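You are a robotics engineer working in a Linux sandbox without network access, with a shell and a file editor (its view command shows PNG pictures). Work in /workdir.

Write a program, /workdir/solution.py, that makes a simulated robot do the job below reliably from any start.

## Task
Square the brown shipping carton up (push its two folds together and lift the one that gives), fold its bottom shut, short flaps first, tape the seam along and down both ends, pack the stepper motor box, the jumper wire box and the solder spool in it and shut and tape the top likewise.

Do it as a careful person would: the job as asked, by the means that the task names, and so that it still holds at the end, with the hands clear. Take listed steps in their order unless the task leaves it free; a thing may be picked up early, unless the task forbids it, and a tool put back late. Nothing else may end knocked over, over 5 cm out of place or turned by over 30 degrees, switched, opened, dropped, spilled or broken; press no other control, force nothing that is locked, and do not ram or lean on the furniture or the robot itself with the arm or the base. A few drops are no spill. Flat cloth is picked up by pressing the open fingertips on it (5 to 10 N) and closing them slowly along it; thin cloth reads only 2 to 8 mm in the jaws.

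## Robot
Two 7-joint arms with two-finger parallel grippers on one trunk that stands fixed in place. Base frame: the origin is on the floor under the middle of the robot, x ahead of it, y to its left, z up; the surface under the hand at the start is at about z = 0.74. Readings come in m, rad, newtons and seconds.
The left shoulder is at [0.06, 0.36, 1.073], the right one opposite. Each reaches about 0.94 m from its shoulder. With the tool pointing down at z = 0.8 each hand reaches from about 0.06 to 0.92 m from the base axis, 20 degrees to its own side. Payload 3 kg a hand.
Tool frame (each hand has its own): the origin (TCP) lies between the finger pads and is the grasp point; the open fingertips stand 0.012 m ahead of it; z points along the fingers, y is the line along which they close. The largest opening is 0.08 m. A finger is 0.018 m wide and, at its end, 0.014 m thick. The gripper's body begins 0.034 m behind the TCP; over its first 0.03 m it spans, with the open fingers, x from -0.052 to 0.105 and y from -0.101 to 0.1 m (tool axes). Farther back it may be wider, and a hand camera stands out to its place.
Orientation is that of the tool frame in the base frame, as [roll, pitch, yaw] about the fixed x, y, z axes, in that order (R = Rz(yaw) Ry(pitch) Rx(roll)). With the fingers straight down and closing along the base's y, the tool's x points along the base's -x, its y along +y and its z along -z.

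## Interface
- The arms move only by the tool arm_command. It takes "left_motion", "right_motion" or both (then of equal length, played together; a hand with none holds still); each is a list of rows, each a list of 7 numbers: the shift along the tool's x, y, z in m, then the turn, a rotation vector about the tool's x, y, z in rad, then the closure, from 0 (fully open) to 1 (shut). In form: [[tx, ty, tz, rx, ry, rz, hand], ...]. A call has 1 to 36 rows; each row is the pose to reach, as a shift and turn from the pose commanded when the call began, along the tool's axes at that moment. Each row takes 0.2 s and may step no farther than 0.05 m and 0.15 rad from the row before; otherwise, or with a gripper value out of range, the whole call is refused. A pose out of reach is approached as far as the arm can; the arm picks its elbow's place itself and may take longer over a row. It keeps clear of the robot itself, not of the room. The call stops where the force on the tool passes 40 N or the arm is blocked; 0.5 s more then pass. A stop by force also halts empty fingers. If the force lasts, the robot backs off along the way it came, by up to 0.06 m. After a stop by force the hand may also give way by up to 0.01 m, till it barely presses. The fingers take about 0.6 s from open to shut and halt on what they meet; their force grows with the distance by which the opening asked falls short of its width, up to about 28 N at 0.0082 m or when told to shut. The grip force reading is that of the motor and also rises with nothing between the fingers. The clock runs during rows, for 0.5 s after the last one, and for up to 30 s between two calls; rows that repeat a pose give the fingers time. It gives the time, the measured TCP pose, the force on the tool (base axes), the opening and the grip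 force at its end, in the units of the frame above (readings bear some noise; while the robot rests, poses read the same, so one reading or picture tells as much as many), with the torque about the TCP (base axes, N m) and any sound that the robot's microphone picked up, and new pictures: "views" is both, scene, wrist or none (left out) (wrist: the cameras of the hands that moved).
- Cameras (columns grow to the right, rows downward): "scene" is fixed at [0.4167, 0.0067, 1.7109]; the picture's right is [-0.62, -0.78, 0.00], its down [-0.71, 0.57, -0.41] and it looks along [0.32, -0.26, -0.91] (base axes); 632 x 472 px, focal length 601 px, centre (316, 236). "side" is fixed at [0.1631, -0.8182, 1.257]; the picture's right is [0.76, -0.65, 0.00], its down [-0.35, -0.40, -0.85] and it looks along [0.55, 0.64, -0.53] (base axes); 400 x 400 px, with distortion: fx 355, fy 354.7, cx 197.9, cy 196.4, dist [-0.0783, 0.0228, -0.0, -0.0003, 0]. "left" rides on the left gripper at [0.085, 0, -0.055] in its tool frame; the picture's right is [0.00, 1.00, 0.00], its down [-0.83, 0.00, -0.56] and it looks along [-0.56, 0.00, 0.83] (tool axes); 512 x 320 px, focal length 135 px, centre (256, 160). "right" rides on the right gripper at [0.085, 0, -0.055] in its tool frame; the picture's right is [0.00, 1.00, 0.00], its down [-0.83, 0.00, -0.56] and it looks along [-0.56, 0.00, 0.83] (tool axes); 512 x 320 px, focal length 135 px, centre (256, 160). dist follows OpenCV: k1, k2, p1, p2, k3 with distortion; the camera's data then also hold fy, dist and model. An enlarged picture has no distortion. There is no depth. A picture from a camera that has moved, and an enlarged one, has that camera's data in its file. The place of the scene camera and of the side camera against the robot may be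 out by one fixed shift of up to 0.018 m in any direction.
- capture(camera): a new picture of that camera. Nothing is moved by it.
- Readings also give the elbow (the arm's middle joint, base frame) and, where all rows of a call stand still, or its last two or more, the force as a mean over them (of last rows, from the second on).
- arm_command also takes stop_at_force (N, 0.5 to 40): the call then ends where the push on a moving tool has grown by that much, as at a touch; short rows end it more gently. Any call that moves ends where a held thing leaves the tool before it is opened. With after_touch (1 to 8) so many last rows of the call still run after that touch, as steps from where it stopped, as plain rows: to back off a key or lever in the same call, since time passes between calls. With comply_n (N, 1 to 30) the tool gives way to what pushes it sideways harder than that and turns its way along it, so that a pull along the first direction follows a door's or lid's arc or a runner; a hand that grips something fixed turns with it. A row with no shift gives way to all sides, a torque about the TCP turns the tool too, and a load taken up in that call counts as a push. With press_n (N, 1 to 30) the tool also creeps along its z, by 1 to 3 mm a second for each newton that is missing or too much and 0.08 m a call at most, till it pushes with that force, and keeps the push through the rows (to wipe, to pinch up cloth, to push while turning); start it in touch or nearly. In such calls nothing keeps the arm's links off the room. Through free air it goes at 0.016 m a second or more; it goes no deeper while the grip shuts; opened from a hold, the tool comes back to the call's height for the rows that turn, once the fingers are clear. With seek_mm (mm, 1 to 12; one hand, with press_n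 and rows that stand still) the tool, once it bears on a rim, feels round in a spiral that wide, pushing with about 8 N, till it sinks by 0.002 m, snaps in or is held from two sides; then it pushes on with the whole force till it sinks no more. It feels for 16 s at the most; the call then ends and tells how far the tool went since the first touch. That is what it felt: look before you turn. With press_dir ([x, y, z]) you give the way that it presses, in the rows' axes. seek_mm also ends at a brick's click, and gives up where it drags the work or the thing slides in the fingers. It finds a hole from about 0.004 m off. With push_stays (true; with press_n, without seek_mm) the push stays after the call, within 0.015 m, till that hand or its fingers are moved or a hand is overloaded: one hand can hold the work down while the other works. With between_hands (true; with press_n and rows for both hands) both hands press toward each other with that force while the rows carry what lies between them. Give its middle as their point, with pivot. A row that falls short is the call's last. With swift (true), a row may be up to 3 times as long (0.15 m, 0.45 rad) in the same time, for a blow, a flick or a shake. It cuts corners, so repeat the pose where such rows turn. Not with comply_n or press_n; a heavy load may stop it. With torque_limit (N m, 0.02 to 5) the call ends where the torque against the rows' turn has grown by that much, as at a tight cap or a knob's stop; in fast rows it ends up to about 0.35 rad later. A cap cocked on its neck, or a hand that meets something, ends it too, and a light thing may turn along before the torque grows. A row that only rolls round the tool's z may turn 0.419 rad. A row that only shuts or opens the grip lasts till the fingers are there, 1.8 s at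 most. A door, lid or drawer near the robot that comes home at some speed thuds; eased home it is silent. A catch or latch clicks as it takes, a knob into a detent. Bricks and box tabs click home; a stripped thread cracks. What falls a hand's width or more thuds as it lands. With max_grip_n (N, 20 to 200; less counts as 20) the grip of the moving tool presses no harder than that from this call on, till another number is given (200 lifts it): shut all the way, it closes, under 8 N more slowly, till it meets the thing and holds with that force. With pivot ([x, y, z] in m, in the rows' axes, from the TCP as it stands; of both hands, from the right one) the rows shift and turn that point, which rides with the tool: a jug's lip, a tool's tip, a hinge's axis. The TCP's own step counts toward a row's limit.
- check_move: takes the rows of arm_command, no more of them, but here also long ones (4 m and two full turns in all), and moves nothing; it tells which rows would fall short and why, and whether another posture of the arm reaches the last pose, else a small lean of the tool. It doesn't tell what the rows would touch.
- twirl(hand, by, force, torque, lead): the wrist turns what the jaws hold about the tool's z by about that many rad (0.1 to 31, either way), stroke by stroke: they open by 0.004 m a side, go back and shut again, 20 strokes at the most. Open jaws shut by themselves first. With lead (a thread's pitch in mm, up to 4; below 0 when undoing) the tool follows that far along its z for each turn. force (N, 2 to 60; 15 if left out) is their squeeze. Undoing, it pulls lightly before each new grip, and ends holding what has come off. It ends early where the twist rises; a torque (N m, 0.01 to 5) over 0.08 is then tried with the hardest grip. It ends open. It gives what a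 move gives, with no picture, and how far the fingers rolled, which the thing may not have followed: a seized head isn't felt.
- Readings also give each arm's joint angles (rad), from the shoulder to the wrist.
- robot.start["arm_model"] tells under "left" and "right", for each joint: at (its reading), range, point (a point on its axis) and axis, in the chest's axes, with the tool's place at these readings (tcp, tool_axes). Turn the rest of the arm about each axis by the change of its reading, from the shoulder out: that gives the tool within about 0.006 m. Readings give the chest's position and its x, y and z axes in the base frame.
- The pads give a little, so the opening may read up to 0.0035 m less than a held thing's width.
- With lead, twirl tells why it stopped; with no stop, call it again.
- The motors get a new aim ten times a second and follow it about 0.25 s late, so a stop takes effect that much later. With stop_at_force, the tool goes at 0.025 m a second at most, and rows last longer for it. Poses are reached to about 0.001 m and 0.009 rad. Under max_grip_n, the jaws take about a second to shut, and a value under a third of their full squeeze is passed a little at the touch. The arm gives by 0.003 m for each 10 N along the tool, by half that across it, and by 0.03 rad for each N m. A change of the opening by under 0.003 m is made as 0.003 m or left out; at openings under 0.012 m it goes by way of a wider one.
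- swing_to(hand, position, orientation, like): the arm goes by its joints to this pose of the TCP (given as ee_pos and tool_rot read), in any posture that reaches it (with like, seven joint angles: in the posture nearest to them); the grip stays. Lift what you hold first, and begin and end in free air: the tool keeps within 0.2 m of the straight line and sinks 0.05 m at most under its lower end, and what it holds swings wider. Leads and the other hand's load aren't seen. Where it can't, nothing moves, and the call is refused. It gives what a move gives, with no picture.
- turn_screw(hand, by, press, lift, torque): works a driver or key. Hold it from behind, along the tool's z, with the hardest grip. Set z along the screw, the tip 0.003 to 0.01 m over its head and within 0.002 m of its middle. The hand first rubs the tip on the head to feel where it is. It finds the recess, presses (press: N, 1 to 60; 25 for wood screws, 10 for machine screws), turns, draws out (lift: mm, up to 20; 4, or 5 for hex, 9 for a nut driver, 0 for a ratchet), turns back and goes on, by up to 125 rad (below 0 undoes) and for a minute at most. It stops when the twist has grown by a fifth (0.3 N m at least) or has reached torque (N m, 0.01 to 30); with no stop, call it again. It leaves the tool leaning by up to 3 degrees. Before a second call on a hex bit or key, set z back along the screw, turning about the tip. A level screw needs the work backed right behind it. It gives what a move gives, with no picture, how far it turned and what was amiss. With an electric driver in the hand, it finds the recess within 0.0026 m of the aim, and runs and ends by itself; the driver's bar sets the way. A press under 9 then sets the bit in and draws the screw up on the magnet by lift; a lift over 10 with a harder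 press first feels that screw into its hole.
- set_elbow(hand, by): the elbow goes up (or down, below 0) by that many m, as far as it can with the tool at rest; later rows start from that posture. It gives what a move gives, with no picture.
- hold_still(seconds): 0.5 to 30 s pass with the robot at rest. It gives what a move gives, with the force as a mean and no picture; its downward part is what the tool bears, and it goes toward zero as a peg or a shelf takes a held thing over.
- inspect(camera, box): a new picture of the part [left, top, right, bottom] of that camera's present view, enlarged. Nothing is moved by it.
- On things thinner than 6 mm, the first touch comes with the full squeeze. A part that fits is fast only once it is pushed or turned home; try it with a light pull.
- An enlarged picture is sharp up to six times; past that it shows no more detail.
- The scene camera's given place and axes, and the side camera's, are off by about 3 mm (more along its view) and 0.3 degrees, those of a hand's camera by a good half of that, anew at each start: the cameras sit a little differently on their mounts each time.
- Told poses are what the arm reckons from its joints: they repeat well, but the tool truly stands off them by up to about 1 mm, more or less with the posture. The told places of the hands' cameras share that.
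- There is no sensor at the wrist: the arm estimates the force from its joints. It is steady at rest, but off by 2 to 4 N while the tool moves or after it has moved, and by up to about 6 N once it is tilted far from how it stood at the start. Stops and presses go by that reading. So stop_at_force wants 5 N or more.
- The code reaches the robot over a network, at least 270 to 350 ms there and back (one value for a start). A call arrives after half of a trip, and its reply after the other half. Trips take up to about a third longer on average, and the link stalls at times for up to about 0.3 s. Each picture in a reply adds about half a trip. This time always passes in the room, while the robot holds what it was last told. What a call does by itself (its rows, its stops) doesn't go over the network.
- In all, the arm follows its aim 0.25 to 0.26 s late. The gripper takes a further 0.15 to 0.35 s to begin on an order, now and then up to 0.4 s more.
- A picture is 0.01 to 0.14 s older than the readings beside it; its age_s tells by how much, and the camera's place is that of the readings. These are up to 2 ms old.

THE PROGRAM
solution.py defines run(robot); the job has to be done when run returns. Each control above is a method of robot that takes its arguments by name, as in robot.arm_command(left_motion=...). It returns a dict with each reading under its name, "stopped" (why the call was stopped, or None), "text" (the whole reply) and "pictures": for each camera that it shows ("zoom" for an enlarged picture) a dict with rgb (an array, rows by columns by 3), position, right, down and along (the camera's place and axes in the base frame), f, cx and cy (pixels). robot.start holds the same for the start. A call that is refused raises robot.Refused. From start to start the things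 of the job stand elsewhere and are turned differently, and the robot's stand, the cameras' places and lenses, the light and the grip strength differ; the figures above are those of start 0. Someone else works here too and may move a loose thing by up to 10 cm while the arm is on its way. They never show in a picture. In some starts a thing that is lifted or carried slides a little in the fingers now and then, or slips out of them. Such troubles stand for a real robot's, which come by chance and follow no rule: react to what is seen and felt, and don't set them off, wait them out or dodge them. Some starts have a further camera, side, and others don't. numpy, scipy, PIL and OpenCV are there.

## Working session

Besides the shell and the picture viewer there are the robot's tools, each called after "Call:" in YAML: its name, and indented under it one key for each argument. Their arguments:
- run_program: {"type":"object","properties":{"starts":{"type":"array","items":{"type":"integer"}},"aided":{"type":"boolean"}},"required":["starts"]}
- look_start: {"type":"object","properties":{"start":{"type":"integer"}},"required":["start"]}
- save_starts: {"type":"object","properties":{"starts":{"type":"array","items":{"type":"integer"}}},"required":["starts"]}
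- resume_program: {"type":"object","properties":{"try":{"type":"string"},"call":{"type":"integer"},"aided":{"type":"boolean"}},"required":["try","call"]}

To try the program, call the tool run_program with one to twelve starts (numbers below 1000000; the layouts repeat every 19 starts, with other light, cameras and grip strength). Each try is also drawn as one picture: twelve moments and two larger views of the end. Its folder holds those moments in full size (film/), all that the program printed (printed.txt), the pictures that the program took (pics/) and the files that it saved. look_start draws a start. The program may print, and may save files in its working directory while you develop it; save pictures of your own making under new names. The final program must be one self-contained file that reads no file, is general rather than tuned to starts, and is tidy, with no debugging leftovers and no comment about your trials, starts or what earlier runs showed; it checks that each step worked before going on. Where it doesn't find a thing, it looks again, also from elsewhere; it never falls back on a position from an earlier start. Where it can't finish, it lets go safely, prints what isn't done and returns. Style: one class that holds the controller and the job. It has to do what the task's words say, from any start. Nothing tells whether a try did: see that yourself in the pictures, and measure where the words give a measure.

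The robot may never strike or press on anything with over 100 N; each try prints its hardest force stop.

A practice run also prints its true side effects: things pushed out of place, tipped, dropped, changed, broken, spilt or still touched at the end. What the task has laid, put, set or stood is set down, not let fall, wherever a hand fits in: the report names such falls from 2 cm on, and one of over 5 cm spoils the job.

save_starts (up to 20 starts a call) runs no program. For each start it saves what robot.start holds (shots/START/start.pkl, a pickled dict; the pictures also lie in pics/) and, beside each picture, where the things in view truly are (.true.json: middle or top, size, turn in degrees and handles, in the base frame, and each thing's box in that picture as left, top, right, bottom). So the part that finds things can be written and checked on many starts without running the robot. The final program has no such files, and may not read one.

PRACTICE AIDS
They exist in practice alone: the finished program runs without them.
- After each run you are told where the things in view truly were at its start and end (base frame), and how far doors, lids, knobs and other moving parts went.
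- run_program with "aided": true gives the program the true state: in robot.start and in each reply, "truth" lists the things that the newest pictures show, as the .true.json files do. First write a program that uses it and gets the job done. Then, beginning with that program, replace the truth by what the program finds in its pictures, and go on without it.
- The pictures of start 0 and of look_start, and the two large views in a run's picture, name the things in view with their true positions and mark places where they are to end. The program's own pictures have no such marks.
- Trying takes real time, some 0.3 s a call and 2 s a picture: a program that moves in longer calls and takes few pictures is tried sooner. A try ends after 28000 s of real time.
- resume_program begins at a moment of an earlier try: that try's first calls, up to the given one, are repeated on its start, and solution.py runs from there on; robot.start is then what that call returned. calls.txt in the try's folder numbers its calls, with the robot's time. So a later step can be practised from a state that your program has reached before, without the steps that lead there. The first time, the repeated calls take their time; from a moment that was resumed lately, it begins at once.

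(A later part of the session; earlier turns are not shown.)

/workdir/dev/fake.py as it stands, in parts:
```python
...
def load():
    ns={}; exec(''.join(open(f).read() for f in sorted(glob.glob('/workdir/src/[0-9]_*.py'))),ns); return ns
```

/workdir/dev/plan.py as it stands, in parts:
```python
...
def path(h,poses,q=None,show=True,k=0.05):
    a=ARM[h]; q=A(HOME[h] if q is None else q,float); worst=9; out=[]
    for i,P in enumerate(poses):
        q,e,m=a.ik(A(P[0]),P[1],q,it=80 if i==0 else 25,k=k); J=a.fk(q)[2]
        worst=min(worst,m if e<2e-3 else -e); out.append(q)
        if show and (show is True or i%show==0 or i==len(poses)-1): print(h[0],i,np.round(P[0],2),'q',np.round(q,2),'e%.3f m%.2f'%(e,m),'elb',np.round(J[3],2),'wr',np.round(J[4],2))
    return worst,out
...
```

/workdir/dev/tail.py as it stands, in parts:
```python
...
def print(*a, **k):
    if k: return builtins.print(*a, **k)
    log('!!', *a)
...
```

```bash
cd /workdir; cat src/5_items.py src/6_job.py src/7_run.txt; cat dev/tail.py dev/j.py dev/build.sh dev/final.sh
```

```text
    # ------------------------------------------------------------------ the things to pack

    def things_besides(self, name):
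        return [(*self.items[other], SIZES[other]) for other in self.items if other != name]

    def best_grasp(self, name, boxes, lean):
        """The left hand's easiest (yaw, lean) on a thing, or None."""
        place, yaw = self.items[name]
        room, yaw = max((ease('left', place + grip_height(name), yaw + turn, lean, boxes)
                         - abs(wrap(yaw + turn + 70)) / 1e5, yaw + turn) for turn in range(0, 360, SYMMETRY[name]))
        return (yaw, lean) if room > 0 else None

    def packing_grasp(self, name, ignored=None):
        """The grasp with which a thing can be packed when its turn has come, or None."""
        later = list(STACK)[list(STACK).index(name) + 1:]
        boxes = [(*self.items[other], SIZES[other]) for other in later if other in self.items and other != ignored]
        return self.best_grasp(name, boxes + [OPEN_CARTON], STACK[name][2])

    def room_aside(self, name, places, yaw):
        """How far a thing at these places is from where the carton is turned about and worked on."""
        points = outline(name, places, yaw)
        lane = np.array([0.5, 0, TABLE]), 0, (0.36 if name == STEPPER else 0.28, 1, 0.1)
        turning = np.linalg.norm(points - STATION, axis=-1) - 0.148
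        return np.min([turning] + [distance(points, box) for box in [lane] + self.flat_lane], axis=(0, -1))

    def in_the_way(self, name):
        """Whether a thing lies where the carton needs room, or where it can't be taken up for packing."""
        return self.room_aside(name, *self.items[name]) < 0.002 or not self.best_grasp(name, [OPEN_CARTON], STACK[name][2])

    def best_spot(self, name, boxes, lean, aside):
        """(merit, place, yaw) of a free spot where a thing can be set down with this lean and is easy to pack from."""
        places = np.array([(x, y, TABLE) for x in np.arange(0.55, 0.865, 0.01) for y in np.arange(-0.1, 0.215, 0.01)
                           if x < BACKDROP_X - 0.025 or y > BACKDROP_Y + 0.03])
        order = list(STACK)
        later = [(*self.items[other], SIZES[other]) for other in order[order.index(name) + 1:]
                 if other in self.items and not (aside and self.in_the_way(other))]
        hands = [(self.items[other][0] + grip_height(other), down(*self.packing_grasp(other, name)))
                 for other in order[:order.index(name)] if other in self.items and self.packing_grasp(other, name)]
        tcp, best = places + grip_height(name), (-np.inf, None, None)
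        for yaw in range(-195, 31, 15):
            room = np.min([distance(outline(name, places, yaw), box) for box in boxes], axis=(0, -1))
            needed = np.minimum.reduce([ease('left', tcp, yaw, lean, boxes), room - 0.008,
                                        ease('left', tcp, yaw, STACK[name][2], [OPEN_CARTON]) - 0.004])
            if aside:
                needed = np.minimum(needed, self.room_aside(name, places, yaw) - 0.006)
            wanted = np.min([ease('left', tcp, yaw, STACK[name][2], later + [OPEN_CARTON])]
                            + [2 * hand_clearance(point - places, axes, [(0 * Z, yaw, SIZES[name])]) - 0.004
                               for point, axes in hands], axis=0)
            merit = (np.minimum(needed, 0.012) + np.clip(wanted, -0.02, 0.012) + 0.02 * (wanted > 0.004)
                     - np.linalg.norm(places[:, :2] - PARKING[name], axis=1) / 8)
            merit[needed <= 0] = -np.inf
            best = max(best, (merit.max(), places[merit.argmax()], yaw), key=lambda spot: spot[0])
        return best

    def plan_shift(self, name, carton, aside):
        """Which thing to carry with which grasp to which spot, past which boxes, to free the named one; or None."""
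        apart = {other: np.linalg.norm(self.items[other][0] - self.items[name][0]) for other in self.items}
        for mover in sorted(apart, key=apart.get):
            rest = [(*self.items[other], SIZES[other]) for other in self.items if other not in (name, mover)] + [carton]
            boxes = self.things_besides(mover) + [carton]
            grasps = filter(None, (self.best_grasp(mover, boxes, lean) for lean in LEANS))
            if apart[mover] < 0.16 and any(self.best_grasp(name, rest, lean) for lean in LEANS):
                plans = [(*self.best_spot(mover, boxes, grasp[1], aside), grasp) for grasp in grasps]
                _, place, yaw, grasp = max(plans, key=lambda plan: plan[0], default=(None,) * 4)
                if place is not None and (mover == name or np.linalg.norm(place - self.items[mover][0]) > 0.025):
                    return mover, grasp, (place, yaw), boxes
        return None

    def slide_nearer(self, name, boxes):
        """Draws a thing that can't be gripped where it lies to an easier place, under one hand's fingertips."""
        place, yaw = self.items[name]
        shifts = np.array([rot(Z, way) @ X * length for way in range(0, 360, 15) for length in (0.03, 0.06, 0.09, 0.12)])
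        shifts = shifts[(place + shifts)[:, 1] < max(place[1], 0.21) + 0.001]
        tracks = place + shifts[:, None] * np.linspace(0.2, 1, 5)[:, None]
        room = np.min([distance(outline(name, tracks, yaw), box) for box in boxes], axis=(0, 2, 3))
        gain = np.max([ease('left', place + shifts + grip_height(name), yaw + turn, lean, boxes)
                       for turn, lean in product(range(0, 360, SYMMETRY[name]), (0, 25))], axis=0)
        shift = shifts[np.argmax(np.minimum(room, 0.005) * 20 + gain - np.linalg.norm(shifts, axis=1) / 50)]
        point = place + unit(shift) * 0.012 + Z * SIZES[name][2]
        merit, hand, turn, lean = max(
            (ease(hand, point + Z * TIP + np.outer([0, 1], shift), turn, lean, boxes, 0.1).min() - lean / 1e4
             - 0.01 * (hand == 'right'), hand, turn, lean) for hand, turn, lean in product(SIDES, range(0, 360, 15), (0, 20, 35, 45)))
        if merit < -0.018:
            raise RuntimeError(f'the {name} is out of reach')
        press = touching(point, Z, down(turn, lean), 0.85) - Z * 0.003
        self.move_hand(hand, self.turning(hand, press + Z * 0.2, turn, lean) + [(press + Z * 0.07, None, 0.85)])
        self.expect(name, place, yaw)
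        self.confirm([hand])
        self.move_hand(hand, [(press + Z * 0.012, None, None, 0.07), (press, None, None, 0.015),
                              (press + shift, None, None, 0.05), (press + shift + Z * 0.2,)])
        self.items[name] = place + shift, yaw

    def take_item(self, name, yaw, lean):
        """Looks at a thing from close by, grips it and lifts it a little."""
        place, first = self.items[name]
        self.move(left=self.turning('left', np.r_[place[:2], CARRY_HEIGHT], yaw, lean)
                  + [(place + grip_height(name) + Z * 0.065, None, 0)])
        (x, y, seen), sure = self.measure(partial(placed, HUES[name]), (*place[:2], first), first_steps(name), ['left'])
        turn = wrap(seen - first, SYMMETRY[name])
        if sure < 0.45 or np.hypot(x - place[0], y - place[1]) > 0.012 or abs(turn) > 10:
            raise RuntimeError(f'the {name} has been moved')
        self.items[name] = np.array([x, y, TABLE]), seen
        tcp = self.items[name][0] + grip_height(name)
        self.move(left=[(tcp + Z * 0.065, down(yaw + turn, lean)), (tcp + Z * 0.03,), (tcp, None, None, 0.06)])
        self.taken = tcp, yaw + turn, lean
        self.seize('left', 20)
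        self.carry_item([(tcp + Z * 0.02, None, None, 0.05)])

    def carry_item(self, path):
        if not self.carry('left', path):
            raise RuntimeError('the thing is no longer in the fingers')

    def set_down(self, tcp):
        """Lowers the thing in the left hand until it stands, and lets go of it."""
        self.move(left=(tcp - Z * 0.006,), speed=0.02, stop_at_force=6, may_stop=True)
        self.release('left', 0)
        self.move(left=[self.shifted('left', Z * 0.03) + (None, None, 0.08), (np.r_[tcp[:2], CARRY_HEIGHT],)])

    def put_item_back(self):
        tcp, yaw, lean = self.taken
        above = np.r_[self.aim['left'][0][:2], CARRY_HEIGHT]
        if self.carry('left', [(above,)] + self.turning('left', np.r_[tcp[:2], CARRY_HEIGHT], yaw, lean, lean, above)
                      + [(tcp + Z * 0.02, None, None, 0.1)]):
            self.set_down(tcp)

    def shift_item(self, name, grasp, spot, boxes):
        """Carries a thing to a spot, no higher than it has to."""
        self.take_item(name, *grasp)
        start, end = self.items[name][0], spot[0]
        track = np.linspace(start, end, 30)
        in_line = [box[2][2] for box in boxes if distance(track, box).min() < 0.13]
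        lift = grip_height(name) + Z * (max(in_line, default=0) + 0.018)
        turn = spot[1] - grasp[0]
        self.carry_item([(start + lift,)] + self.turning('left', end + lift, spot[1], grasp[1], grasp[1], start + lift)
                        + [(end + grip_height(name) + Z * 0.015, None, None, 0.1)])
        self.set_down(end + grip_height(name))
        self.items[name] = end, self.items[name][1] + turn

    def make_way(self, name, carton, aside):
        """Makes one move towards getting a thing out of the carton's way, or to where it can be taken up."""
        plan = self.plan_shift(name, carton, aside)
        if plan:
            self.shift_item(*plan)
        else:
            self.slide_nearer(name, self.things_besides(name) + [carton])

    def lower_into(self, name):
        """Carries the thing in the left hand into the carton."""
        across, floor, lean = STACK[name]
        centre, yaw = self.carton
        above = np.r_[self.aim['left'][0][:2], CARRY_HEIGHT]
        tcp = centre + rot(Z, yaw) @ Y * across + Z * floor + grip_height(name)
        self.carry_item([(above,)] + self.turning('left', np.r_[tcp[:2], CARRY_HEIGHT], yaw - 90, lean, lean, above))
        self.carry_item([(tcp + Z * 0.07, None, None, 0.15), (tcp + Z * 0.025, None, None, 0.04)])
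        self.set_down(tcp)

    def lies_inside(self, name):
        """Looks down into the carton and tells whether the thing is in its place there."""
        across, floor, lean = STACK[name]
        centre, yaw = self.carton
        place = centre + rot(Z, yaw) @ Y * across
        self.move(left=self.turning('left', np.r_[place[:2], CARRY_HEIGHT], yaw - 90, lean))
        guesses = [(*place[:2], yaw + turn) for turn in range(0, 360, 90)]
        return self.measure(partial(placed, HUES[name], height=floor), guesses, first_steps(name), ['left'])[1] > 0.45

    # ------------------------------------------------------------------ the job
    # Each stage first looks. It tells True if it sees its work done, and otherwise works on it.

    def lay_ready(self):
        """Moves the things out of the way, and then the flat carton into place."""
        centre, angle = self.flat = self.find_flat(self.flat)
        self.align_scene_camera(centre, angle)
        path = flat_path(centre, angle)
        self.flat_lane = [(*pose, (FLAT_LENGTH, FLAT_WIDTH, 0.013)) for pose in path + flat_path(*path[-1])]
        self.items = {name: self.find(name, ['left'], self.items.get(name)) for name in STACK}
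        self.go_home()
        self.expect(FLAT, centre, angle)
        waiting = [name for name in STACK if self.in_the_way(name)]
        if waiting:
            self.make_way(waiting[0], self.flat_lane[0], aside=True)
        elif abs(angle - 90) < 6 and np.linalg.norm(centre - FLAT_PLACE) < 0.012:
            return True
        elif np.linalg.norm((centre - SHOULDER)[:2]) > 0.77:
            self.drag_flat(centre, TURNING_PLACE)
            self.flat = TURNING_PLACE, angle
        else:
            self.turn_flat(centre, angle)
            self.flat = path[-1]

    def square_carton(self):
        offset = X * (FLAT_LENGTH - LENGTH) / 2
        if self.lying is not None:
            middle, angle, wall = self.find_lying()
            if wall > 68:
                return True
            if wall > 12:
                return self.square_up(middle - rot(Z, angle) @ offset, angle, int(wall))
        if self.lay_ready():
            centre, angle = self.flat
            self.lying = (*(centre + rot(Z, angle) @ (offset + X * 0.015))[:2], angle, 80)
            self.square_up(centre, angle)

    def turn_bottom_up(self):
        if self.carton:
            with suppress(LookupError):
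                return bool(self.find_standing(RIM_BOTTOM_UP, (0, 0)))
        middle, angle, wall = self.find_lying()
        self.carton = None
        middle = middle - rot(Z, angle) @ X * WIDTH * cos(wall) / 2 + Z * 0.0785
        self.roll_over(middle, angle - 90, 0.113, Z * 0.042, STATION + Z * 0.126, 0, 0.165, 0)
        self.carton = STATION, 90

    def line_up(self):
        centre, yaw, skew, _, _ = self.find_standing(RIM_BOTTOM_UP, (0, 0))
        if abs(yaw - STATION_YAW) < 6 and abs(skew) < 6 and np.linalg.norm(centre - STATION) < 0.02:
            return True
        self.swivel(centre, yaw, RIM_BOTTOM_UP)
        self.carton = STATION, STATION_YAW

    def open_wide(self):
        centre, yaw, _, _, long = self.find_standing(RIM_UPRIGHT, (0, 0), (0, SPREAD))
        if long < -35:
            return True
        self.spread_long_flaps(centre, yaw, RIM_UPRIGHT)

    def shut_short_flaps(self, rim, long):
        centre, yaw, _, short, _ = self.find_standing(rim, (0, long), (88, long))
        if short > 55:
            return True
        self.fold_short_flaps(centre, yaw, rim)

    def shut_long_flaps(self, rim, long):
        centre, yaw, _, _, long = self.find_standing(rim, (88, long), (88, 42))
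        if long > 25:
            return True
        self.fold_long_flaps(centre, yaw, rim, int(long) - 6)

    def fetch_gun(self, centre, yaw, rim):
        """Brings the gun, straight in the jaws, to the carton's side. Gives its slant in them."""
        seen = self.gun
        for _ in range(6):
            rough = self.find(GUN, ['right'], seen)
            self.move(right=(rough[0] + rot(Z, rough[1]) @ GUN_GRIP + Z * 0.13, down(rough[1]), 0))
            seen = self.find(GUN, ['right'], rough)
            if np.linalg.norm(seen[0] + rot(Z, seen[1]) @ GUN_GRIP + Z * 0.13 - self.aim['right'][0]) > 0.02:
                continue
            self.gun = self.gun or seen
            if self.take_gun(*seen) and self.carry('right', [gun_pose(centre, yaw, rim, 0, 0.05, 0, aside=-0.25)]):
                slant = handle_slant(self.view('right'), self.cameras['right']['cast'])
                if slant is not None and abs(slant) < 8:
                    return slant
            self.put_gun_back()
        raise RuntimeError('the tape gun does not stay straight in the fingers')

    def tape_seam(self, rim):
        centre, yaw, _, _, long = self.find_standing(rim, (88, 40), (88, 88))
        if long > 75 and self.taped == rim:
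            return True
        self.hold_flaps_shut(centre, yaw, rim)
        if self.run_tape(centre, yaw, rim, self.fetch_gun(centre, yaw, rim)):
            self.taped = rim
        self.put_gun_back()

    def turn_upright(self):
        centre, yaw, *_ = self.find_standing(RIM_BOTTOM_UP, (90, 90))
        self.roll_over(centre + Z * 0.126, yaw, 0.078, 0 * Z, STATION + Z * 0.113, STATION_YAW, 0.182, 15)
        self.expect(ON_END, STATION, STATION_YAW)
        self.roll_over(STATION + Z * 0.113, STATION_YAW, 0.078, Z * 0.01 - X * 0.03, STATION + Z * 0.052, STATION_YAW, 0.14, 15)
        self.carton = STATION, STATION_YAW
        self.go_home()
        return bool(self.find_standing(RIM_UPRIGHT, (0, 0)))

    def pack(self, name):
        self.find_standing(RIM_UPRIGHT, (0, SPREAD))
        if self.brought != name:
            carton = self.sought(*self.found)[0][1]
            self.items = {other: self.find(other, ['scene', 'left'], self.items[other], carton) for other in self.items}
            self.go_home()
            grasp = self.packing_grasp(name)
            if not grasp:
                return self.make_way(name, OPEN_CARTON, aside=False)
            self.take_item(name, *grasp)
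            self.brought = name
            self.lower_into(name)
        self.brought = None
        if self.lies_inside(name):
            del self.items[name]
            return True

    def stages(self):
        closing = {rim: [(f"fold the {end}'s short flaps", partial(self.shut_short_flaps, rim, long)),
                         (f"fold the {end}'s long flaps", partial(self.shut_long_flaps, rim, long)),
                         (f'tape the {end}', partial(self.tape_seam, rim))]
                   for rim, long, end in ((RIM_BOTTOM_UP, 0, 'bottom'), (RIM_UPRIGHT, SPREAD, 'top'))}
        return [('square the carton up', self.square_carton),
                ('turn it bottom up', self.turn_bottom_up), ('line it up', self.line_up), *closing[RIM_BOTTOM_UP],
                ('turn it upright', self.turn_upright), ("open the top's long flaps", self.open_wide),
                *((f'pack the {name}', partial(self.pack, name)) for name in STACK), *closing[RIM_UPRIGHT]]

    def back_off(self):
        """Sets down what the hands hold and takes them clear."""
        if self.holds('right'):
            self.put_gun_back()
        if self.holds('left'):
            self.put_item_back()
        self.loaded.clear()
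        self.move(**{hand: [(None, None, 0)] * 3 + [self.shifted(hand, Z * 0.1 * (self.aim[hand][0][2] < 1.03))] for hand in SIDES},
                  may_stop=True)
        self.go_home()

    def see_through(self, stage):
        troubles = 0
        for _ in range(20):
            try:
                self.go_home()
                if stage():
                    return
            except (RuntimeError, self.robot.Refused) as trouble:
                print(f'Starting over, since {trouble}.')
                troubles += 1
                if troubles > 5:
                    break
                self.back_off()
        raise RuntimeError('it failed again and again')

    def do_job(self):
        stages = self.stages()
        try:
            self.go_home()
            self.learn_cameras()
            while stages:
                self.see_through(stages[0][1])
                del stages[0]
            self.go_home()
        except (RuntimeError, LookupError, self.robot.Refused) as trouble:
            with suppress(RuntimeError, self.robot.Refused):
                self.back_off()
            print(f'Stopped, since {trouble}. Not done:', '; '.join(name for name, _ in stages) or 'taking the hands home')


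def run(robot):
    CartonPacker(robot).do_job()


# ======================= development harness =======================
import sys, pickle, traceback
np.set_printoptions(precision=4, suppress=True, linewidth=200)
LOG = open('log.txt', 'w')
def log(*a): print(*a, file=LOG, flush=True)
A = np.array
class Dev(CartonPacker):
    def __init__(s, robot):
        s.T = {}; s.stage_no = 0; s.n = RESUME.get('n', 0); s.states = {}; s.pend = None
        super().__init__(robot)
        s.__dict__.update(pickle.loads(RESUME['state']) if RESUME else {})
        s.note(robot.start)
        for c in s.cameras.values(): c.setdefault('shift', np.zeros(3))
    def note(s, o):
        for t in o.get('truth', []) or []: s.T[t['name'].replace('brown shipping carton', 'c')] = dict(t, n=s.n)
    def save(s):
        s.states[s.n] = pickle.dumps({k: v for k, v in s.__dict__.items() if k not in ('robot', 'reading', 'T', 'n', 'states', 'pend', 'views', 'sought', 'vlog')})
        if s.pend:
            tag, hs, o = s.pend; s.pend = None
            extra = [l[:120] for l in o['text'].split('\n') if l and not l.startswith(('time_s', 'left_', 'right_', 'chest', 'left joints', 'right joints', 'stops so far'))]
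            out = f"#{s.n} t{o['time_s']:.0f} {tag}"
            for h in hs:
                e = np.round((s.pose(h)[0] - s.aim[h][0]) * 1000).astype(int); q = A(o[h + '_joint angles'])
                lo, hi = A(s.robot.start.get('arm_model', LIM)[h]['range']).T if False else LIM
                m = np.minimum(q - lo, hi - q)
                out += f" |{h[0]} e{e.tolist()} F{np.round(o[h + '_force']).astype(int).tolist()}" + (f" gap{o[h + '_finger_gap'] * 1000:.1f}" if o[h + '_grasp_force'] > 5 else '') + (f" LIM q{np.round(q, 2).tolist()}" if m.min() < .15 else '')
            log(out.replace(', ', ','), *extra)
    def call(s, control, **k):
        s.save(); s.n += 1
        if s.n == RESUME.get('n', 0) + 760: raise SystemError('call cap')
        try: o = super().call(control, **k)
        except Exception as e:
            log('#', s.n, 'REFUSED', control, str(e)[:300]); raise
        if o.get('pictures'): s.note(o)
        if control in ('arm_command', 'swing_to'):
            tag = [f.name for f in traceback.extract_stack() if f.name not in ('call', 'move', 'move_both', 'move_hand', 'swing', 'grip', '<listcomp>', '<lambda>')][-1]
            s.pend = (tag[:12], [h for h in SIDES if h + '_motion' in k or k.get('hand') == h], o)
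        return o
    def finish(s):
        s.save(); pickle.dump(s.states, open('states.pkl', 'wb'))
    def peek(s, *cams, tag=''):
        n0 = s.n + 1
        for c in cams or ('scene',): s.call('capture', camera=c)
        new = {k: t for k, t in s.T.items() if t['n'] >= n0}
        log('   PEEK', s.n, tag, ' '.join(''.join(w[0] for w in k.split()[1:]) + ':%.0f' % t['now'] for k, t in sorted(new.items()) if 'now' in t),
            *[f"{k[:8]}:{t.get('centre', t.get('top'))} y{t.get('yaw')}" + (f" t{t['tilt']}" if t.get('tilt') else '') for k, t in new.items() if k == 'c inside' or ('I' in tag and k in SIZES) or ('G' in tag and 'tape' in k)])
        return new
    def true_flat(s):
        new = s.peek('scene')
        if 'c back wall' not in new: new.update(s.peek('right', 'left'))
        a = A(new['c back wall']['pivot']); u = unit(np.cross(A(new['c back wall']['axis']) * [1, 1, 0], Z)); a[2] = TABLE
        log('   flat', a + .185 * u, np.degrees(np.arctan2(u[1], u[0])))
        return a + 0.185 * u, np.degrees(np.arctan2(u[1], u[0]))
    def true_box(s, near, tag=''):
        t = s.peek('scene', tag=tag)['c inside']
        return A([*t['top'][:2], TABLE]), near + wrap(t['yaw'] - near, 180)
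    def true_side(s):
        new = s.peek('scene'); t = new['c inside']; a = wrap(t['yaw'] + 90, 180)
        c = A([*t['top'][:2], TABLE]) + rot(Z, a) @ A([.045, -.0765 * cos(180 - s.T['c back wall']['now']), 0])
        log('   side', c, a); return c, a
    def zoom(s, cam, p, size):
        if cam in SIDES or not hasattr(s, 'cam_' + cam):
            c = s.call('capture', camera=cam)['pictures'][cam]; setattr(s, 'cam_' + cam, dict(c, rgb=np.zeros(c['rgb'].shape[:2] + (0,))))
        c = getattr(s, 'cam_' + cam)
        d = A(p) - c['position']; z = d @ c['along']; u = c['cx'] + c['f'] * (d @ c['right']) / z; v = c['cy'] + c['f'] * (d @ c['down']) / z; r = c['f'] * size / z / 2
        H, W = c['rgb'].shape[:2]
        return s.call('inspect', camera=cam, box=[int(max(0, u - r)), int(max(0, v - r)), int(min(W, u + r)), int(min(H, v + r))])
    def tr(s, model, found):
        """truth against a fit"""
        T = {k: t for k, t in s.T.items() if t['n'] >= s.n - 2}; fn = getattr(model, 'func', model).__name__
        try:
            if fn == 'placed':
                name = [k for k, v in [*LOOKS.items(), *HUES.items()] if v is model.args[0]][0]
                if name == FLAT:
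                    w = T['c back wall']; a = A(w['pivot']); u = unit(np.cross(A(w['axis']) * [1, 1, 0], Z)); t = (*(a + .185 * u)[:2], np.degrees(np.arctan2(u[1], u[0]))); per = 180
                elif name == GUN: w = T['red tape gun']; t = (*w['handles'][0][:2], w['yaw']); per = 360
                elif name == ON_END: return name
                else: w = T[name]; t = (*w['centre'][:2], w['yaw'] - 90); per = 1 if name == SPOOL else 360
                extra = f" tilt{w['tilt']}" if w.get('tilt') else ''
            else:
                name = fn[:8]; per = 180; extra = ' T ' + ' '.join(''.join(w[0] for w in k.split()[1:]) + ':%.0f' % t['now'] for k, t in sorted(T.items()) if 'now' in t and (k == 'c back wall' or abs(t['now']) > 1.5 and 'flap' in k and abs(t['now'] - 90) > .7))
                ws = [t for k, t in T.items() if 'wall' in k]; b = T['c back wall']; c = T['c']
                t = (*((A(b['centre']) + c['centre']) / 2)[:2], c['yaw'])
            return f"{name[:8]} err({(found[0] - t[0]) * 1e3:.0f},{(found[1] - t[1]) * 1e3:.0f},{wrap(found[2] - t[2], per):.1f}){extra}"
        except KeyError:
            if fn != 'placed' and 'c inside' in T:
                w = T['c inside']; return f"{name} err~({(found[0] - w['top'][0]) * 1e3:.0f},{(found[1] - w['top'][1]) * 1e3:.0f},{wrap(found[2] - w['yaw'], 180):.1f}){extra}"
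            return name[:8] + (extra if fn != 'placed' else '')
    def measure(s, model, guess, steps, cameras, screens=()):
        f, q = super().measure(model, guess, steps, cameras, screens)
        who = traceback.extract_stack()[-2].name
        log(f"   m{s.n} {who[:4]} {''.join(c[0] for c in cameras)} q{q * 100:.0f} ({f[0]:.3f},{f[1]:.3f},{','.join('%.0f' % v for v in f[2:])}) d{np.hypot(*(f[:2] - np.atleast_2d(guess)[0][:2])) * 1e3:.0f}", s.tr(model, f))
        if os.environ.get('DRAW', '1'):
            ims = []
            for v in s.views:
                im = np.ascontiguousarray(v['rgb'][..., ::-1]); im[v['free'] == 0] //= 2
                for _, parts in model(*f): cv2.drawContours(im, cv2.findContours(silhouette(v, parts), cv2.RETR_LIST, cv2.CHAIN_APPROX_NONE)[0], -1, (0, 255, 255), 1)
                ims.append(cv2.resize(im, (400, 250)))
            if ims: cv2.imwrite(f'm{s.n:03d}.jpg', np.hstack(ims))
        return f, q
    def search(s, model, rest, steps, camera, screens):
        f, q = super().search(model, rest, steps, camera, screens)
        log(f"   s{s.n} {camera} q{q * 100:.0f}", '' if f is None else f"({f[0]:.3f},{f[1]:.3f},{f[2]:.0f}) " + s.tr(model, f)); return f, q
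    def job(s, last=99):
        if not s.cameras: s.go_home(); s.learn_cameras()
        st = s.stages()
        for i in range(s.stage_no, min(last, len(st))):
            s.stage_no = i; s.save(); log(f'== {i} {st[i][0]} @{s.n} t{s.reading["time_s"]:.0f}'); s.see_through(st[i][1])
        s.stage_no = i + 1; s.go_home(); log('== DONE', s.n)
import os, builtins
def print(*a, **k):
    if k: return builtins.print(*a, **k)
    log('!!', *a)
LIM = A([[-2.86, -1.73, -2.86, 0.1, -2.86, -0.58, -3.65], [2.86, 1.73, 2.86, 3.04, 2.86, 3.12, 2.08]])
def run(robot):
    b = Dev(robot)
    try: main(b)
    except Exception:
        log(traceback.format_exc()[-500:]); b.peek('scene', 'left', 'right', tag='IG')
    finally: b.finish()
def main(b): b.job()
#!/bin/bash
# build.sh exp.py [try call] : dev build of solution.py
cd /workdir
python3 - "$@" <<'P'
import sys,glob,pickle
s=''.join(open(f).read() for f in sorted(glob.glob('src/[0-9]_*.py')))
R={}
if len(sys.argv)>2:
    st=pickle.load(open(glob.glob(f'runs/{sys.argv[2]}*/states.pkl')[0],'rb')); n=int(sys.argv[3]); R={'n':n,'state':st[n]}
s+=f'\n\nRESUME={R!r}\n'+open('dev/tail.py').read()+open(sys.argv[1]).read()
open('solution.py','w').write(s); compile(s,'s','exec')
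P
#!/bin/bash
cd /workdir; cat src/[0-9]_*.py src/7_run.txt > solution.py; python3 -m py_compile solution.py; wc solution.py
```

```bash
cd /workdir; ls runs | tail -15; cat dev/brief.py dev/ed.py dev/off.py
```

```text
052_start1
053_start1
054_start1
055_start1
056_start1
057_start0
057_start10
057_start11
057_start2
057_start3
057_start5
057_start6
057_start7
057_start8
057_start9
"""brief.py runs... [-a]: stage lines, troubles and odd measurements"""
import sys,glob,re
al='-a' in sys.argv
for d in [d for a in sys.argv[1:] if a[0]!='-' for d in sorted(glob.glob(f'/workdir/runs/{a}' if 'start' in a else f'/workdir/runs/{a}_*'))]:
    print('#####',d.split('/')[-1]); o=[]; tb=False
    L=open(d+'/log.txt').read().split('\n')
    for l in L:
        if l.startswith('=='): o.append('\n'+re.sub(r'== (\d+) .* @',r'[\1]@',l)); continue
        if l.startswith('#'):
            if re.search('stopped|LIM|leant|reach|REFUSED',l) and not re.search('set_down.*as much as',l): o.append('\n  '+re.sub(r' \(the readings.*|; the commanded.*|the force on the tool passed its limit','',l)[:200])
            continue
        m=re.match(r'   ([ms])(\d+) (.*?)q(\d+) ',l)
        if m:
            e=re.search(r'err~?\((.*?),(.*?),(.*?)\)',l); q=int(m[4]); dd=re.search(r' d(\d+)',l); cart=re.search('standing|lying',l)
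            odd=q<(65 if 'conf' in l and cart else 50 if 'solder' in l else 70 if re.search('stepper|jumper|tape g',l) else 86) or (m[1]=='m' and e and 'lying' not in l and (max(abs(float(e[1])),abs(float(e[2])))>(4.5 if 'conf' not in l else 6) or abs(float(e[3]))>2.5)) or 'tilt' in l
            if odd or al and cart: o.append('\n'+l[:130])
            continue
        if l.startswith('   PEEK') and not al or re.match(r'\s+(~|\^|File)|Traceback',l) or l.startswith('    '): continue
        if l: o.append('\n'+l.replace('Starting over, since ','').replace('a move was cut short ','')[:110])
    print(''.join(o).replace('\n[',' [').strip())
class F:
    def __init__(s,n):
        import glob; s.p=glob.glob(f'/workdir/src/{n}*.py')[0]; s.t=open(s.p).read()
    def rep(s,a,b,n=1):
        assert s.t.count(a)==n,(s.p,a,s.t.count(a)); s.t=s.t.replace(a,b); s.w(); return s
    def cut(s,a,b,new):
        i=s.t.index(a); j=s.t.index(b,i) if b else len(s.t); s.t=s.t[:i]+new+s.t[j:]; s.w(); return s
    def w(s): open(s.p,'w').write(s.t)
"""offline helpers: views from saved pictures"""
import pickle,json,glob,sys,numpy as np,cv2
from PIL import Image
exec(''.join(open(f).read() for f in sorted(glob.glob('/workdir/src/[01]_*.py'))))
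def pic(f):
    c=json.load(open(f.replace('.png','.json')))
    for k in('position','right','down','along'): c[k]=np.array(c[k])
    c['rgb']=np.array(Image.open(f).convert('RGB')); return c
def state(r,n): return pickle.loads(pickle.load(open(f'/workdir/runs/{r}/states.pkl','rb'))[n])
```

```bash
cd /workdir; awk '/^== 5/,0' runs/057_start6/log.txt | cut -c1-170 | head -70; ls runs/057_start6/pics | sed -n '1,400p' | awk -F_ '$1>=186 && $1<=230' | grep png | tr '\n' ' '
```

```text
== 5 tape the bottom @192 t323
   m195 loca slr q94 (0.585,-0.039,20,3,98,43) d0 standing err(2,1,0.3) T bbf:45 bw:93 fbf:44 lbf:94 rbf:94
#196 t330 hold_flaps_s |l e[0,-1,0] F[-3,2,0]
   m199 conf slr q96 (0.587,-0.038,20,3,98,43) d2 standing err(4,2,0.3) T bbf:45 bw:93 fbf:44 lbf:94 rbf:94
#200 t332 hold_flaps_s |l e[0,0,0] F[-1,0,0]
#201 t335 hold_flaps_s |l e[1,-1,5] F[0,-1,12]
#202 t336 locate |r e[-1,0,0] F[-1,-1,1]
   s203 scene q0 
   s204 right q86 (0.558,-0.531,11) tape gun
   m205 loca r q92 (0.557,-0.533,11) d2 tape gun
#206 t340 fetch_gun |r e[-1,0,0] F[-1,-1,0]
   m207 loca r q93 (0.556,-0.531,10) d2 tape gun err(3,1,0.2)
#208 t343 take_gun |r e[-1,0,0] F[1,-2,0]
#209 t345 seize |r e[0,0,0] F[1,-1,0] gap22.0
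#210 t348 carry |r e[1,0,0] F[0,-2,-4] gap22.0
#211 t352 carry |r e[0,0,1] F[1,-3,-5] gap22.0
#213 t358 carry |r e[0,0,1] F[1,-1,-4] gap22.0
#214 t360 carry |r e[0,-1,2] F[3,-2,2] gap22.0
#215 t363 release |r e[-1,-1,3] F[3,-2,0]
#216 t365 put_gun_back |r e[0,0,-1] F[0,-1,-1]
   m217 loca r q93 (0.556,-0.531,10) d0 tape gun err(3,1,0.1)
#218 t367 fetch_gun |r e[1,0,0] F[0,-1,0]
   m219 loca r q93 (0.556,-0.531,10) d0 tape gun err(3,1,0.1)
#220 t370 take_gun |r e[1,0,0] F[0,-1,1]
#221 t372 seize |r e[0,0,0] F[0,-1,1] gap22.0
#222 t374 carry |r e[0,0,0] F[2,-1,-4] gap22.0
#223 t378 carry |r e[1,0,-1] F[0,-4,-4] gap22.0
#225 t383 carry |r e[0,0,-1] F[-1,-1,-4] gap22.0
#226 t386 carry |r e[1,0,2] F[-2,0,4] gap22.0
#227 t388 release |r e[1,0,2] F[1,0,0]
#228 t389 put_gun_back |r e[0,0,-1] F[0,-1,-2]
   m229 loca r q93 (0.557,-0.531,10) d2 tape gun err(2,1,0.0)
#230 t391 fetch_gun |r e[1,0,0] F[1,1,-1]
   m231 loca r q93 (0.558,-0.531,10) d0 tape gun err(3,1,0.0)
#232 t394 take_gun |r e[0,0,0] F[0,0,0]
#233 t396 seize |r e[0,0,0] F[2,-1,0] gap22.0
#234 t398 carry |r e[0,0,-1] F[0,-1,-4] gap22.0
#235 t402 carry |r e[1,0,0] F[1,-2,-5] gap22.0
#237 t407 carry |r e[0,0,0] F[-1,0,-5] gap22.0
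#238 t410 carry |r e[1,0,2] F[-1,-1,5] gap22.0
#239 t413 release |r e[0,0,2] F[0,-1,1]
#240 t414 put_gun_back |r e[1,1,0] F[0,-1,0]
   m241 loca r q93 (0.557,-0.531,10) d0 tape gun err(3,-0,0.0)
#242 t416 fetch_gun |r e[0,1,0] F[0,0,0]
   m243 loca r q93 (0.558,-0.531,10) d0 tape gun err(4,0,0.1)
#244 t419 take_gun |r e[1,0,-1] F[0,0,-1]
#245 t421 seize |r e[0,0,0] F[-2,0,2] gap22.0
#246 t424 carry |r e[0,0,-1] F[0,-1,-4] gap22.0
#247 t427 carry |r e[1,0,-1] F[0,-4,-4] gap22.0
#249 t433 carry |r e[-1,-1,0] F[-1,1,-6] gap22.0
#250 t436 carry |r e[0,-1,3] F[-2,0,7] gap22.0
#251 t440 release |r e[0,0,2] F[0,-1,0]
#252 t441 put_gun_back |r e[0,0,0] F[0,0,-1]
   m253 loca r q93 (0.557,-0.532,10) d1 tape gun err(3,0,-0.0)
#254 t443 fetch_gun |r e[-1,0,0] F[0,0,0]
   m255 loca r q93 (0.557,-0.532,10) d0 tape gun err(3,0,0.0)
#256 t446 take_gun |r e[0,0,0] F[0,0,1]
#257 t448 seize |r e[-1,0,0] F[-2,0,2] gap22.0
#258 t450 carry |r e[0,0,0] F[0,0,-6] gap22.0
#259 t454 carry |r e[0,0,-1] F[0,-3,-3] gap22.0
#261 t459 carry |r e[0,0,0] F[1,-1,-4] gap22.0
#262 t462 carry |r e[0,0,2] F[0,-1,2] gap22.0
#263 t465 release |r e[0,0,2] F[0,0,0]
#264 t467 put_gun_back |r e[-1,0,0] F[0,0,-1]
   m265 loca r q93 (0.558,-0.532,10) d1 tape gun err(3,0,0.3)
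#266 t469 fetch_gun |r e[-1,0,0] F[-1,0,0]
   m267 loca r q93 (0.558,-0.532,10) d0 tape gun err(3,0,0.3)
#268 t471 take_gun |r e[0,-1,0] F[-1,0,0]
#269 t473 seize |r e[-1,0,0] F[0,1,0] gap22.0
#270 t476 carry |r e[-1,0,0] F[0,-1,-4] gap22.0
186_zoom.png 187_zoom.png 190_zoom.png 191_zoom.png 192_zoom.png 202_zoom.png 203_zoom.png 204_zoom.png 205_zoom.png 206_zoom.png 207_zoom.png 210_zoom.png 211_zoom.png 212_zoom.png 221_zoom.png 222_zoom.png 223_zoom.png 224_zoom.png 225_zoom.png 226_zoom.png 228_zoom.png 229_zoom.png 230_zoom.png 
```

```bash
cd /workdir; for s in 0 2 3 5 6 7 8 9 10 11; do echo "start $s: $(grep -E '^#[0-9]+ t[0-9]+ (seize|carry|put_gun_back|roll) \|r' runs/057_start$s/log.txt | awk '{c=substr($3,1,1); if ($0 ~ /left the tool/) c="X"; printf "%s", c}')"; done; grep -h "left the tool" runs/057*/log.txt | cut -c1-200 | head -20; python3 - <<'P'
import pickle
s=pickle.load(open('/workdir/shots/6/start.pkl','rb')) if __import__('os').path.exists('/workdir/shots/6/start.pkl') else None
print(s and list(s.keys()))
P
sed -n 1,60p dev/fake.py
```

```text
start 0: scXp
start 2: sccrrrrrccpscXpscXpsccrrrrrccpsXp
start 3: sccrrrrrccpsccrrrrrccp
start 5: sccrrrrrccpsccrrrrrccp
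start 6: sccccpsccccpsccccpsccccpsccccpsccccpsccccpscXpsccccpsXpsccccpsccccpsccccpsccXpsccccpsccccpsccccpsccccpsccccpsccccpsccccpsccccpsccccpsccccpsccccpsccccpsccccpscXp
start 7: sccrrrrrccpsccrrrrrccp
start 8: sXpsccrrrrrccpsccrrrrrccp
start 9: sXpsccrrrrrccpsccrrrrrccp
start 10: sXpsccrrrrrccpsccrrrrrXp
start 11: sccrrrrrccpsccrrrrrccp
#210 t343 carry |r e[0,0,0] F[2,1,0] gap0.0 heard: thud stopped in row 15 (right hand): the held thing left the tool; the commanded pose is now the measured one
#233 t360 carry |r e[0,0,0] F[2,0,-1] gap0.0 stopped in row 7 (right hand): the held thing left the tool; the commanded pose is now the measured one
#364 t587 carry |l e[0,0,0] F[-1,-2,1] stopped in row 2 (left hand): the held thing left the tool; the commanded pose is now the measured one
#365 t588 carry |l e[0,0,0] F[0,-1,0] stopped in row 1 (left hand): the held thing left the tool; the commanded pose is now the measured one
#452 t751 carry |r e[0,0,0] F[0,0,0] gap0.0 heard: thud stopped in row 17 (right hand): the held thing left the tool; the commanded pose is now the measured one
#412 t676 carry |r e[0,0,0] F[3,-1,1] gap0.0 stopped in row 5 (right hand): the held thing left the tool; the commanded pose is now the measured one
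#427 t698 carry |r e[0,0,0] F[2,0,1] gap0.0 stopped in row 7 (right hand): the held thing left the tool; the commanded pose is now the measured one
#472 t792 carry |r e[0,0,0] F[2,-1,0] gap0.0 heard: thud stopped in row 8 (right hand): the held thing left the tool; the commanded pose is now the measured one
#26 t32 carry |l e[0,0,0] F[0,0,1] gap0.0 stopped in row 5 (left hand): the held thing left the tool; the commanded pose is now the measured one
#308 t551 carry |r e[0,0,0] F[-1,-2,-1] gap0.0 stopped in row 4 (right hand): the held thing left the tool; the commanded pose is now the measured one
#334 t594 carry |r e[0,0,0] F[1,0,0] gap0.0 stopped in row 9 (right hand): the held thing left the tool; the commanded pose is now the measured one
#406 t725 carry |r e[0,0,0] F[0,-1,0] gap0.0 stopped in row 18 (right hand): the held thing left the tool; the commanded pose is now the measured one
#609 t1131 carry |r e[0,0,0] F[0,-3,1] gap0.0 heard: thud stopped in row 14 (right hand): the held thing left the tool; the commanded pose is now the measured one
#264 t439 carry |r e[0,0,0] F[0,2,0] gap0.0 stopped in row 8 (right hand): the held thing left the tool; the commanded pose is now the measured one
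#206 t330 carry |r e[0,0,0] F[1,0,0] gap0.0 stopped in row 6 (right hand): the held thing left the tool; the commanded pose is now the measured one
#319 t524 carry |l e[0,0,0] F[0,-1,-2] stopped in row 3 (left hand): the held thing left the tool; the commanded pose is now the measured one
['stopped', 'text', 'time_s', 'left_ee_pos', 'left_tool_rot', 'left_force', 'left_wrist_torque', 'left_finger_gap', 'left_grasp_force', 'left_joint angles', 'left_elbow', 'right_ee_pos', 'right_tool_rot', 'right_force', 'right_wrist_torque', 'right_finger_gap', 'right_grasp_force', 'right_joint angles', 'right_elbow', 'chest position', 'chest axes', 'pictures', 'arm_model']
"""kinematic stand-in for offline reach / clearance checks"""
import sys; sys.path.insert(0,'/workdir/dev')
import numpy as np, glob, warnings; warnings.simplefilter('ignore')
from scipy.spatial.transform import Rotation as Rot
from kin import Arm
ARM={h:Arm(h) for h in('left','right')}
np.set_printoptions(precision=2,suppress=True,linewidth=200)
SG=np.sign(ARM['right'].fk([0,0,0,2,0,1,0])[3][5][1])
def spheres(h,q):
    t,R,P,A=ARM[h].fk(q); S=[]
    for a in np.linspace(0,1,5): S.append((P[3]*(1-a)+P[5]*a,0.062))
    S.append((P[5]+A[5]*0.075*SG,0.055)); S.append((P[5]+A[5]*0.04*SG,0.055))
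    for z in(-.25,-.21,-.16,-.12): S.append((t+R@[0,0,z],0.048))
    for y in(-.075,-.04,0,.04,.075): S.append((t+R@[0,y,-.062],0.028))
    S.append((t+R@[.085,0,-.055],0.022)); S.append((t+R@[-.04,0,-.06],0.015))
    return np.array([s[0] for s in S]),np.array([s[1] for s in S])
class Fake:
    class Refused(Exception): pass
    def __init__(s,ns):
        s.q={};s.aim={}
        for h in ARM:
            s.aim[h]=(ns['HOME'][h],ns['down'](0)); s.q[h]=ARM[h].ik(*s.aim[h],ns['POSTURE'][h])[0]
        s.start=s.reply(); s.reset(); s.time=0
    def reset(s): s.m={h:[9,None,None] for h in ARM}; s.d=9; s.leaf=9; s.low={h:(9,None) for h in ARM}; s.t0=getattr(s,'time',0)
    def report(s,tag):
        print(f"{tag:10s} t{s.time-s.t0:3.0f} gap{s.d:.3f} leaf{s.leaf:.3f}",*[f"| {h[0]} m{s.m[h][0]:.2f} j{s.m[h][1]} low{s.low[h][0]:.3f}"+(f" q{s.m[h][2]}" if s.m[h][0]<0.3 else '') for h in ARM if s.m[h][0]<9]); s.reset()
    def reply(s):
        o={'text':'','stopped':None}
        for h in ARM: o.update({h+'_ee_pos':s.aim[h][0],h+'_tool_rot':Rot.from_matrix(s.aim[h][1]).as_euler('xyz'),h+'_finger_gap':.05,h+'_force':[0,0,0],h+'_joint angles':s.q[h]})
        return o
    def goto(s,h,p,R,q=None):
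        a=ARM[h]; q,e,m=a.ik(p,R,s.q[h] if q is None else q,it=10 if q is None else 60,k=0.05); s.q[h]=q
        m=m if e<2e-3 else -e
        if m<s.m[h][0]: s.m[h]=[m,1+int(np.argmin(np.minimum(q-a.lim[:,0],a.lim[:,1]-q))),q]
        C,r=spheres(h,q); z=(C[:11,2]-r[:11]); s.low[h]=min(s.low[h],(z.min(),0)); s.leaf=min(s.leaf,((0.80+0.5*(np.minimum(C[:,2],1.005)-0.74)-C[:,0])*0.89-r+np.maximum(0,C[:,2]-1.03)).min())
    def arm_command(s,left_motion=None,right_motion=None,**k):
        M={h:m for h,m in(('left',left_motion),('right',right_motion)) if m}
        n=len(next(iter(M.values()))); s.time+=n*.2+.85
        for i in range(n):
            for h,m in M.items():
                p,R=s.aim[h]; P=(p+R@m[i][:3],R@Rot.from_rotvec(m[i][3:6]).as_matrix()); s.goto(h,*P)
                if i==n-1: s.aim[h]=P
            (a,ra),(b,rb)=spheres('left',s.q['left']),spheres('right',s.q['right'])
            s.d=min(s.d,(np.linalg.norm(a[:,None]-b,axis=2)-ra[:,None]-rb).min())
        return s.reply()
    def swing_to(s,hand,position,orientation,like=None):
        s.aim[hand]=(np.array(position),Rot.from_euler('xyz',orientation).as_matrix()); s.goto(hand,*s.aim[hand],like); s.time+=1.5; return s.reply()
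    def hold_still(s,seconds): s.time+=seconds; return s.reply()
def load():
    ns={}; exec(''.join(open(f).read() for f in sorted(glob.glob('/workdir/src/[0-9]_*.py'))),ns); return ns
```

```bash
cd /workdir; grep -n "capture\|camera" runs/057_start6/calls.txt | sed -n '1,400p' | awk -F: '$1>=205 && $1<=230' | cut -c1-140; ls runs/057_start6/pics | grep -E "right.png" | head
```

```text
212:212 352.8 s capture
224:224 378.1 s capture
000_right.png
006_right.png
235_right.png
243_right.png
257_right.png
270_right.png
283_right.png
296_right.png
309_right.png
336_right.png
```

```bash
cd /workdir; ls runs/057_start7/pics | grep -E "right.png"; python3 tmp/mont.py tmp/a.png 2 1 runs/057_start6/pics/235_right.png runs/057_start6/pics/243_right.png $(ls runs/057_start7/pics/*_right.png | tail -2); cat tmp/mont.py | head -20
```

```text
000_right.png
006_right.png
198_right.png
207_right.png
403_right.png
import sys
from PIL import Image
# usage: mont.py out cols scale files...
out,cols,sc=sys.argv[1],int(sys.argv[2]),float(sys.argv[3])
ims=[Image.open(f).convert('RGB') for f in sys.argv[4:]]
ims=[i.resize((int(i.width*sc),int(i.height*sc)),Image.LANCZOS) for i in ims]
w=max(i.width for i in ims);h=max(i.height for i in ims)
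W=Image.new('RGB',(w*cols,h*((len(ims)+cols-1)//cols)))
for k,i in enumerate(ims): W.paste(i,((k%cols)*w,(k//cols)*h))
W.save(out)
```

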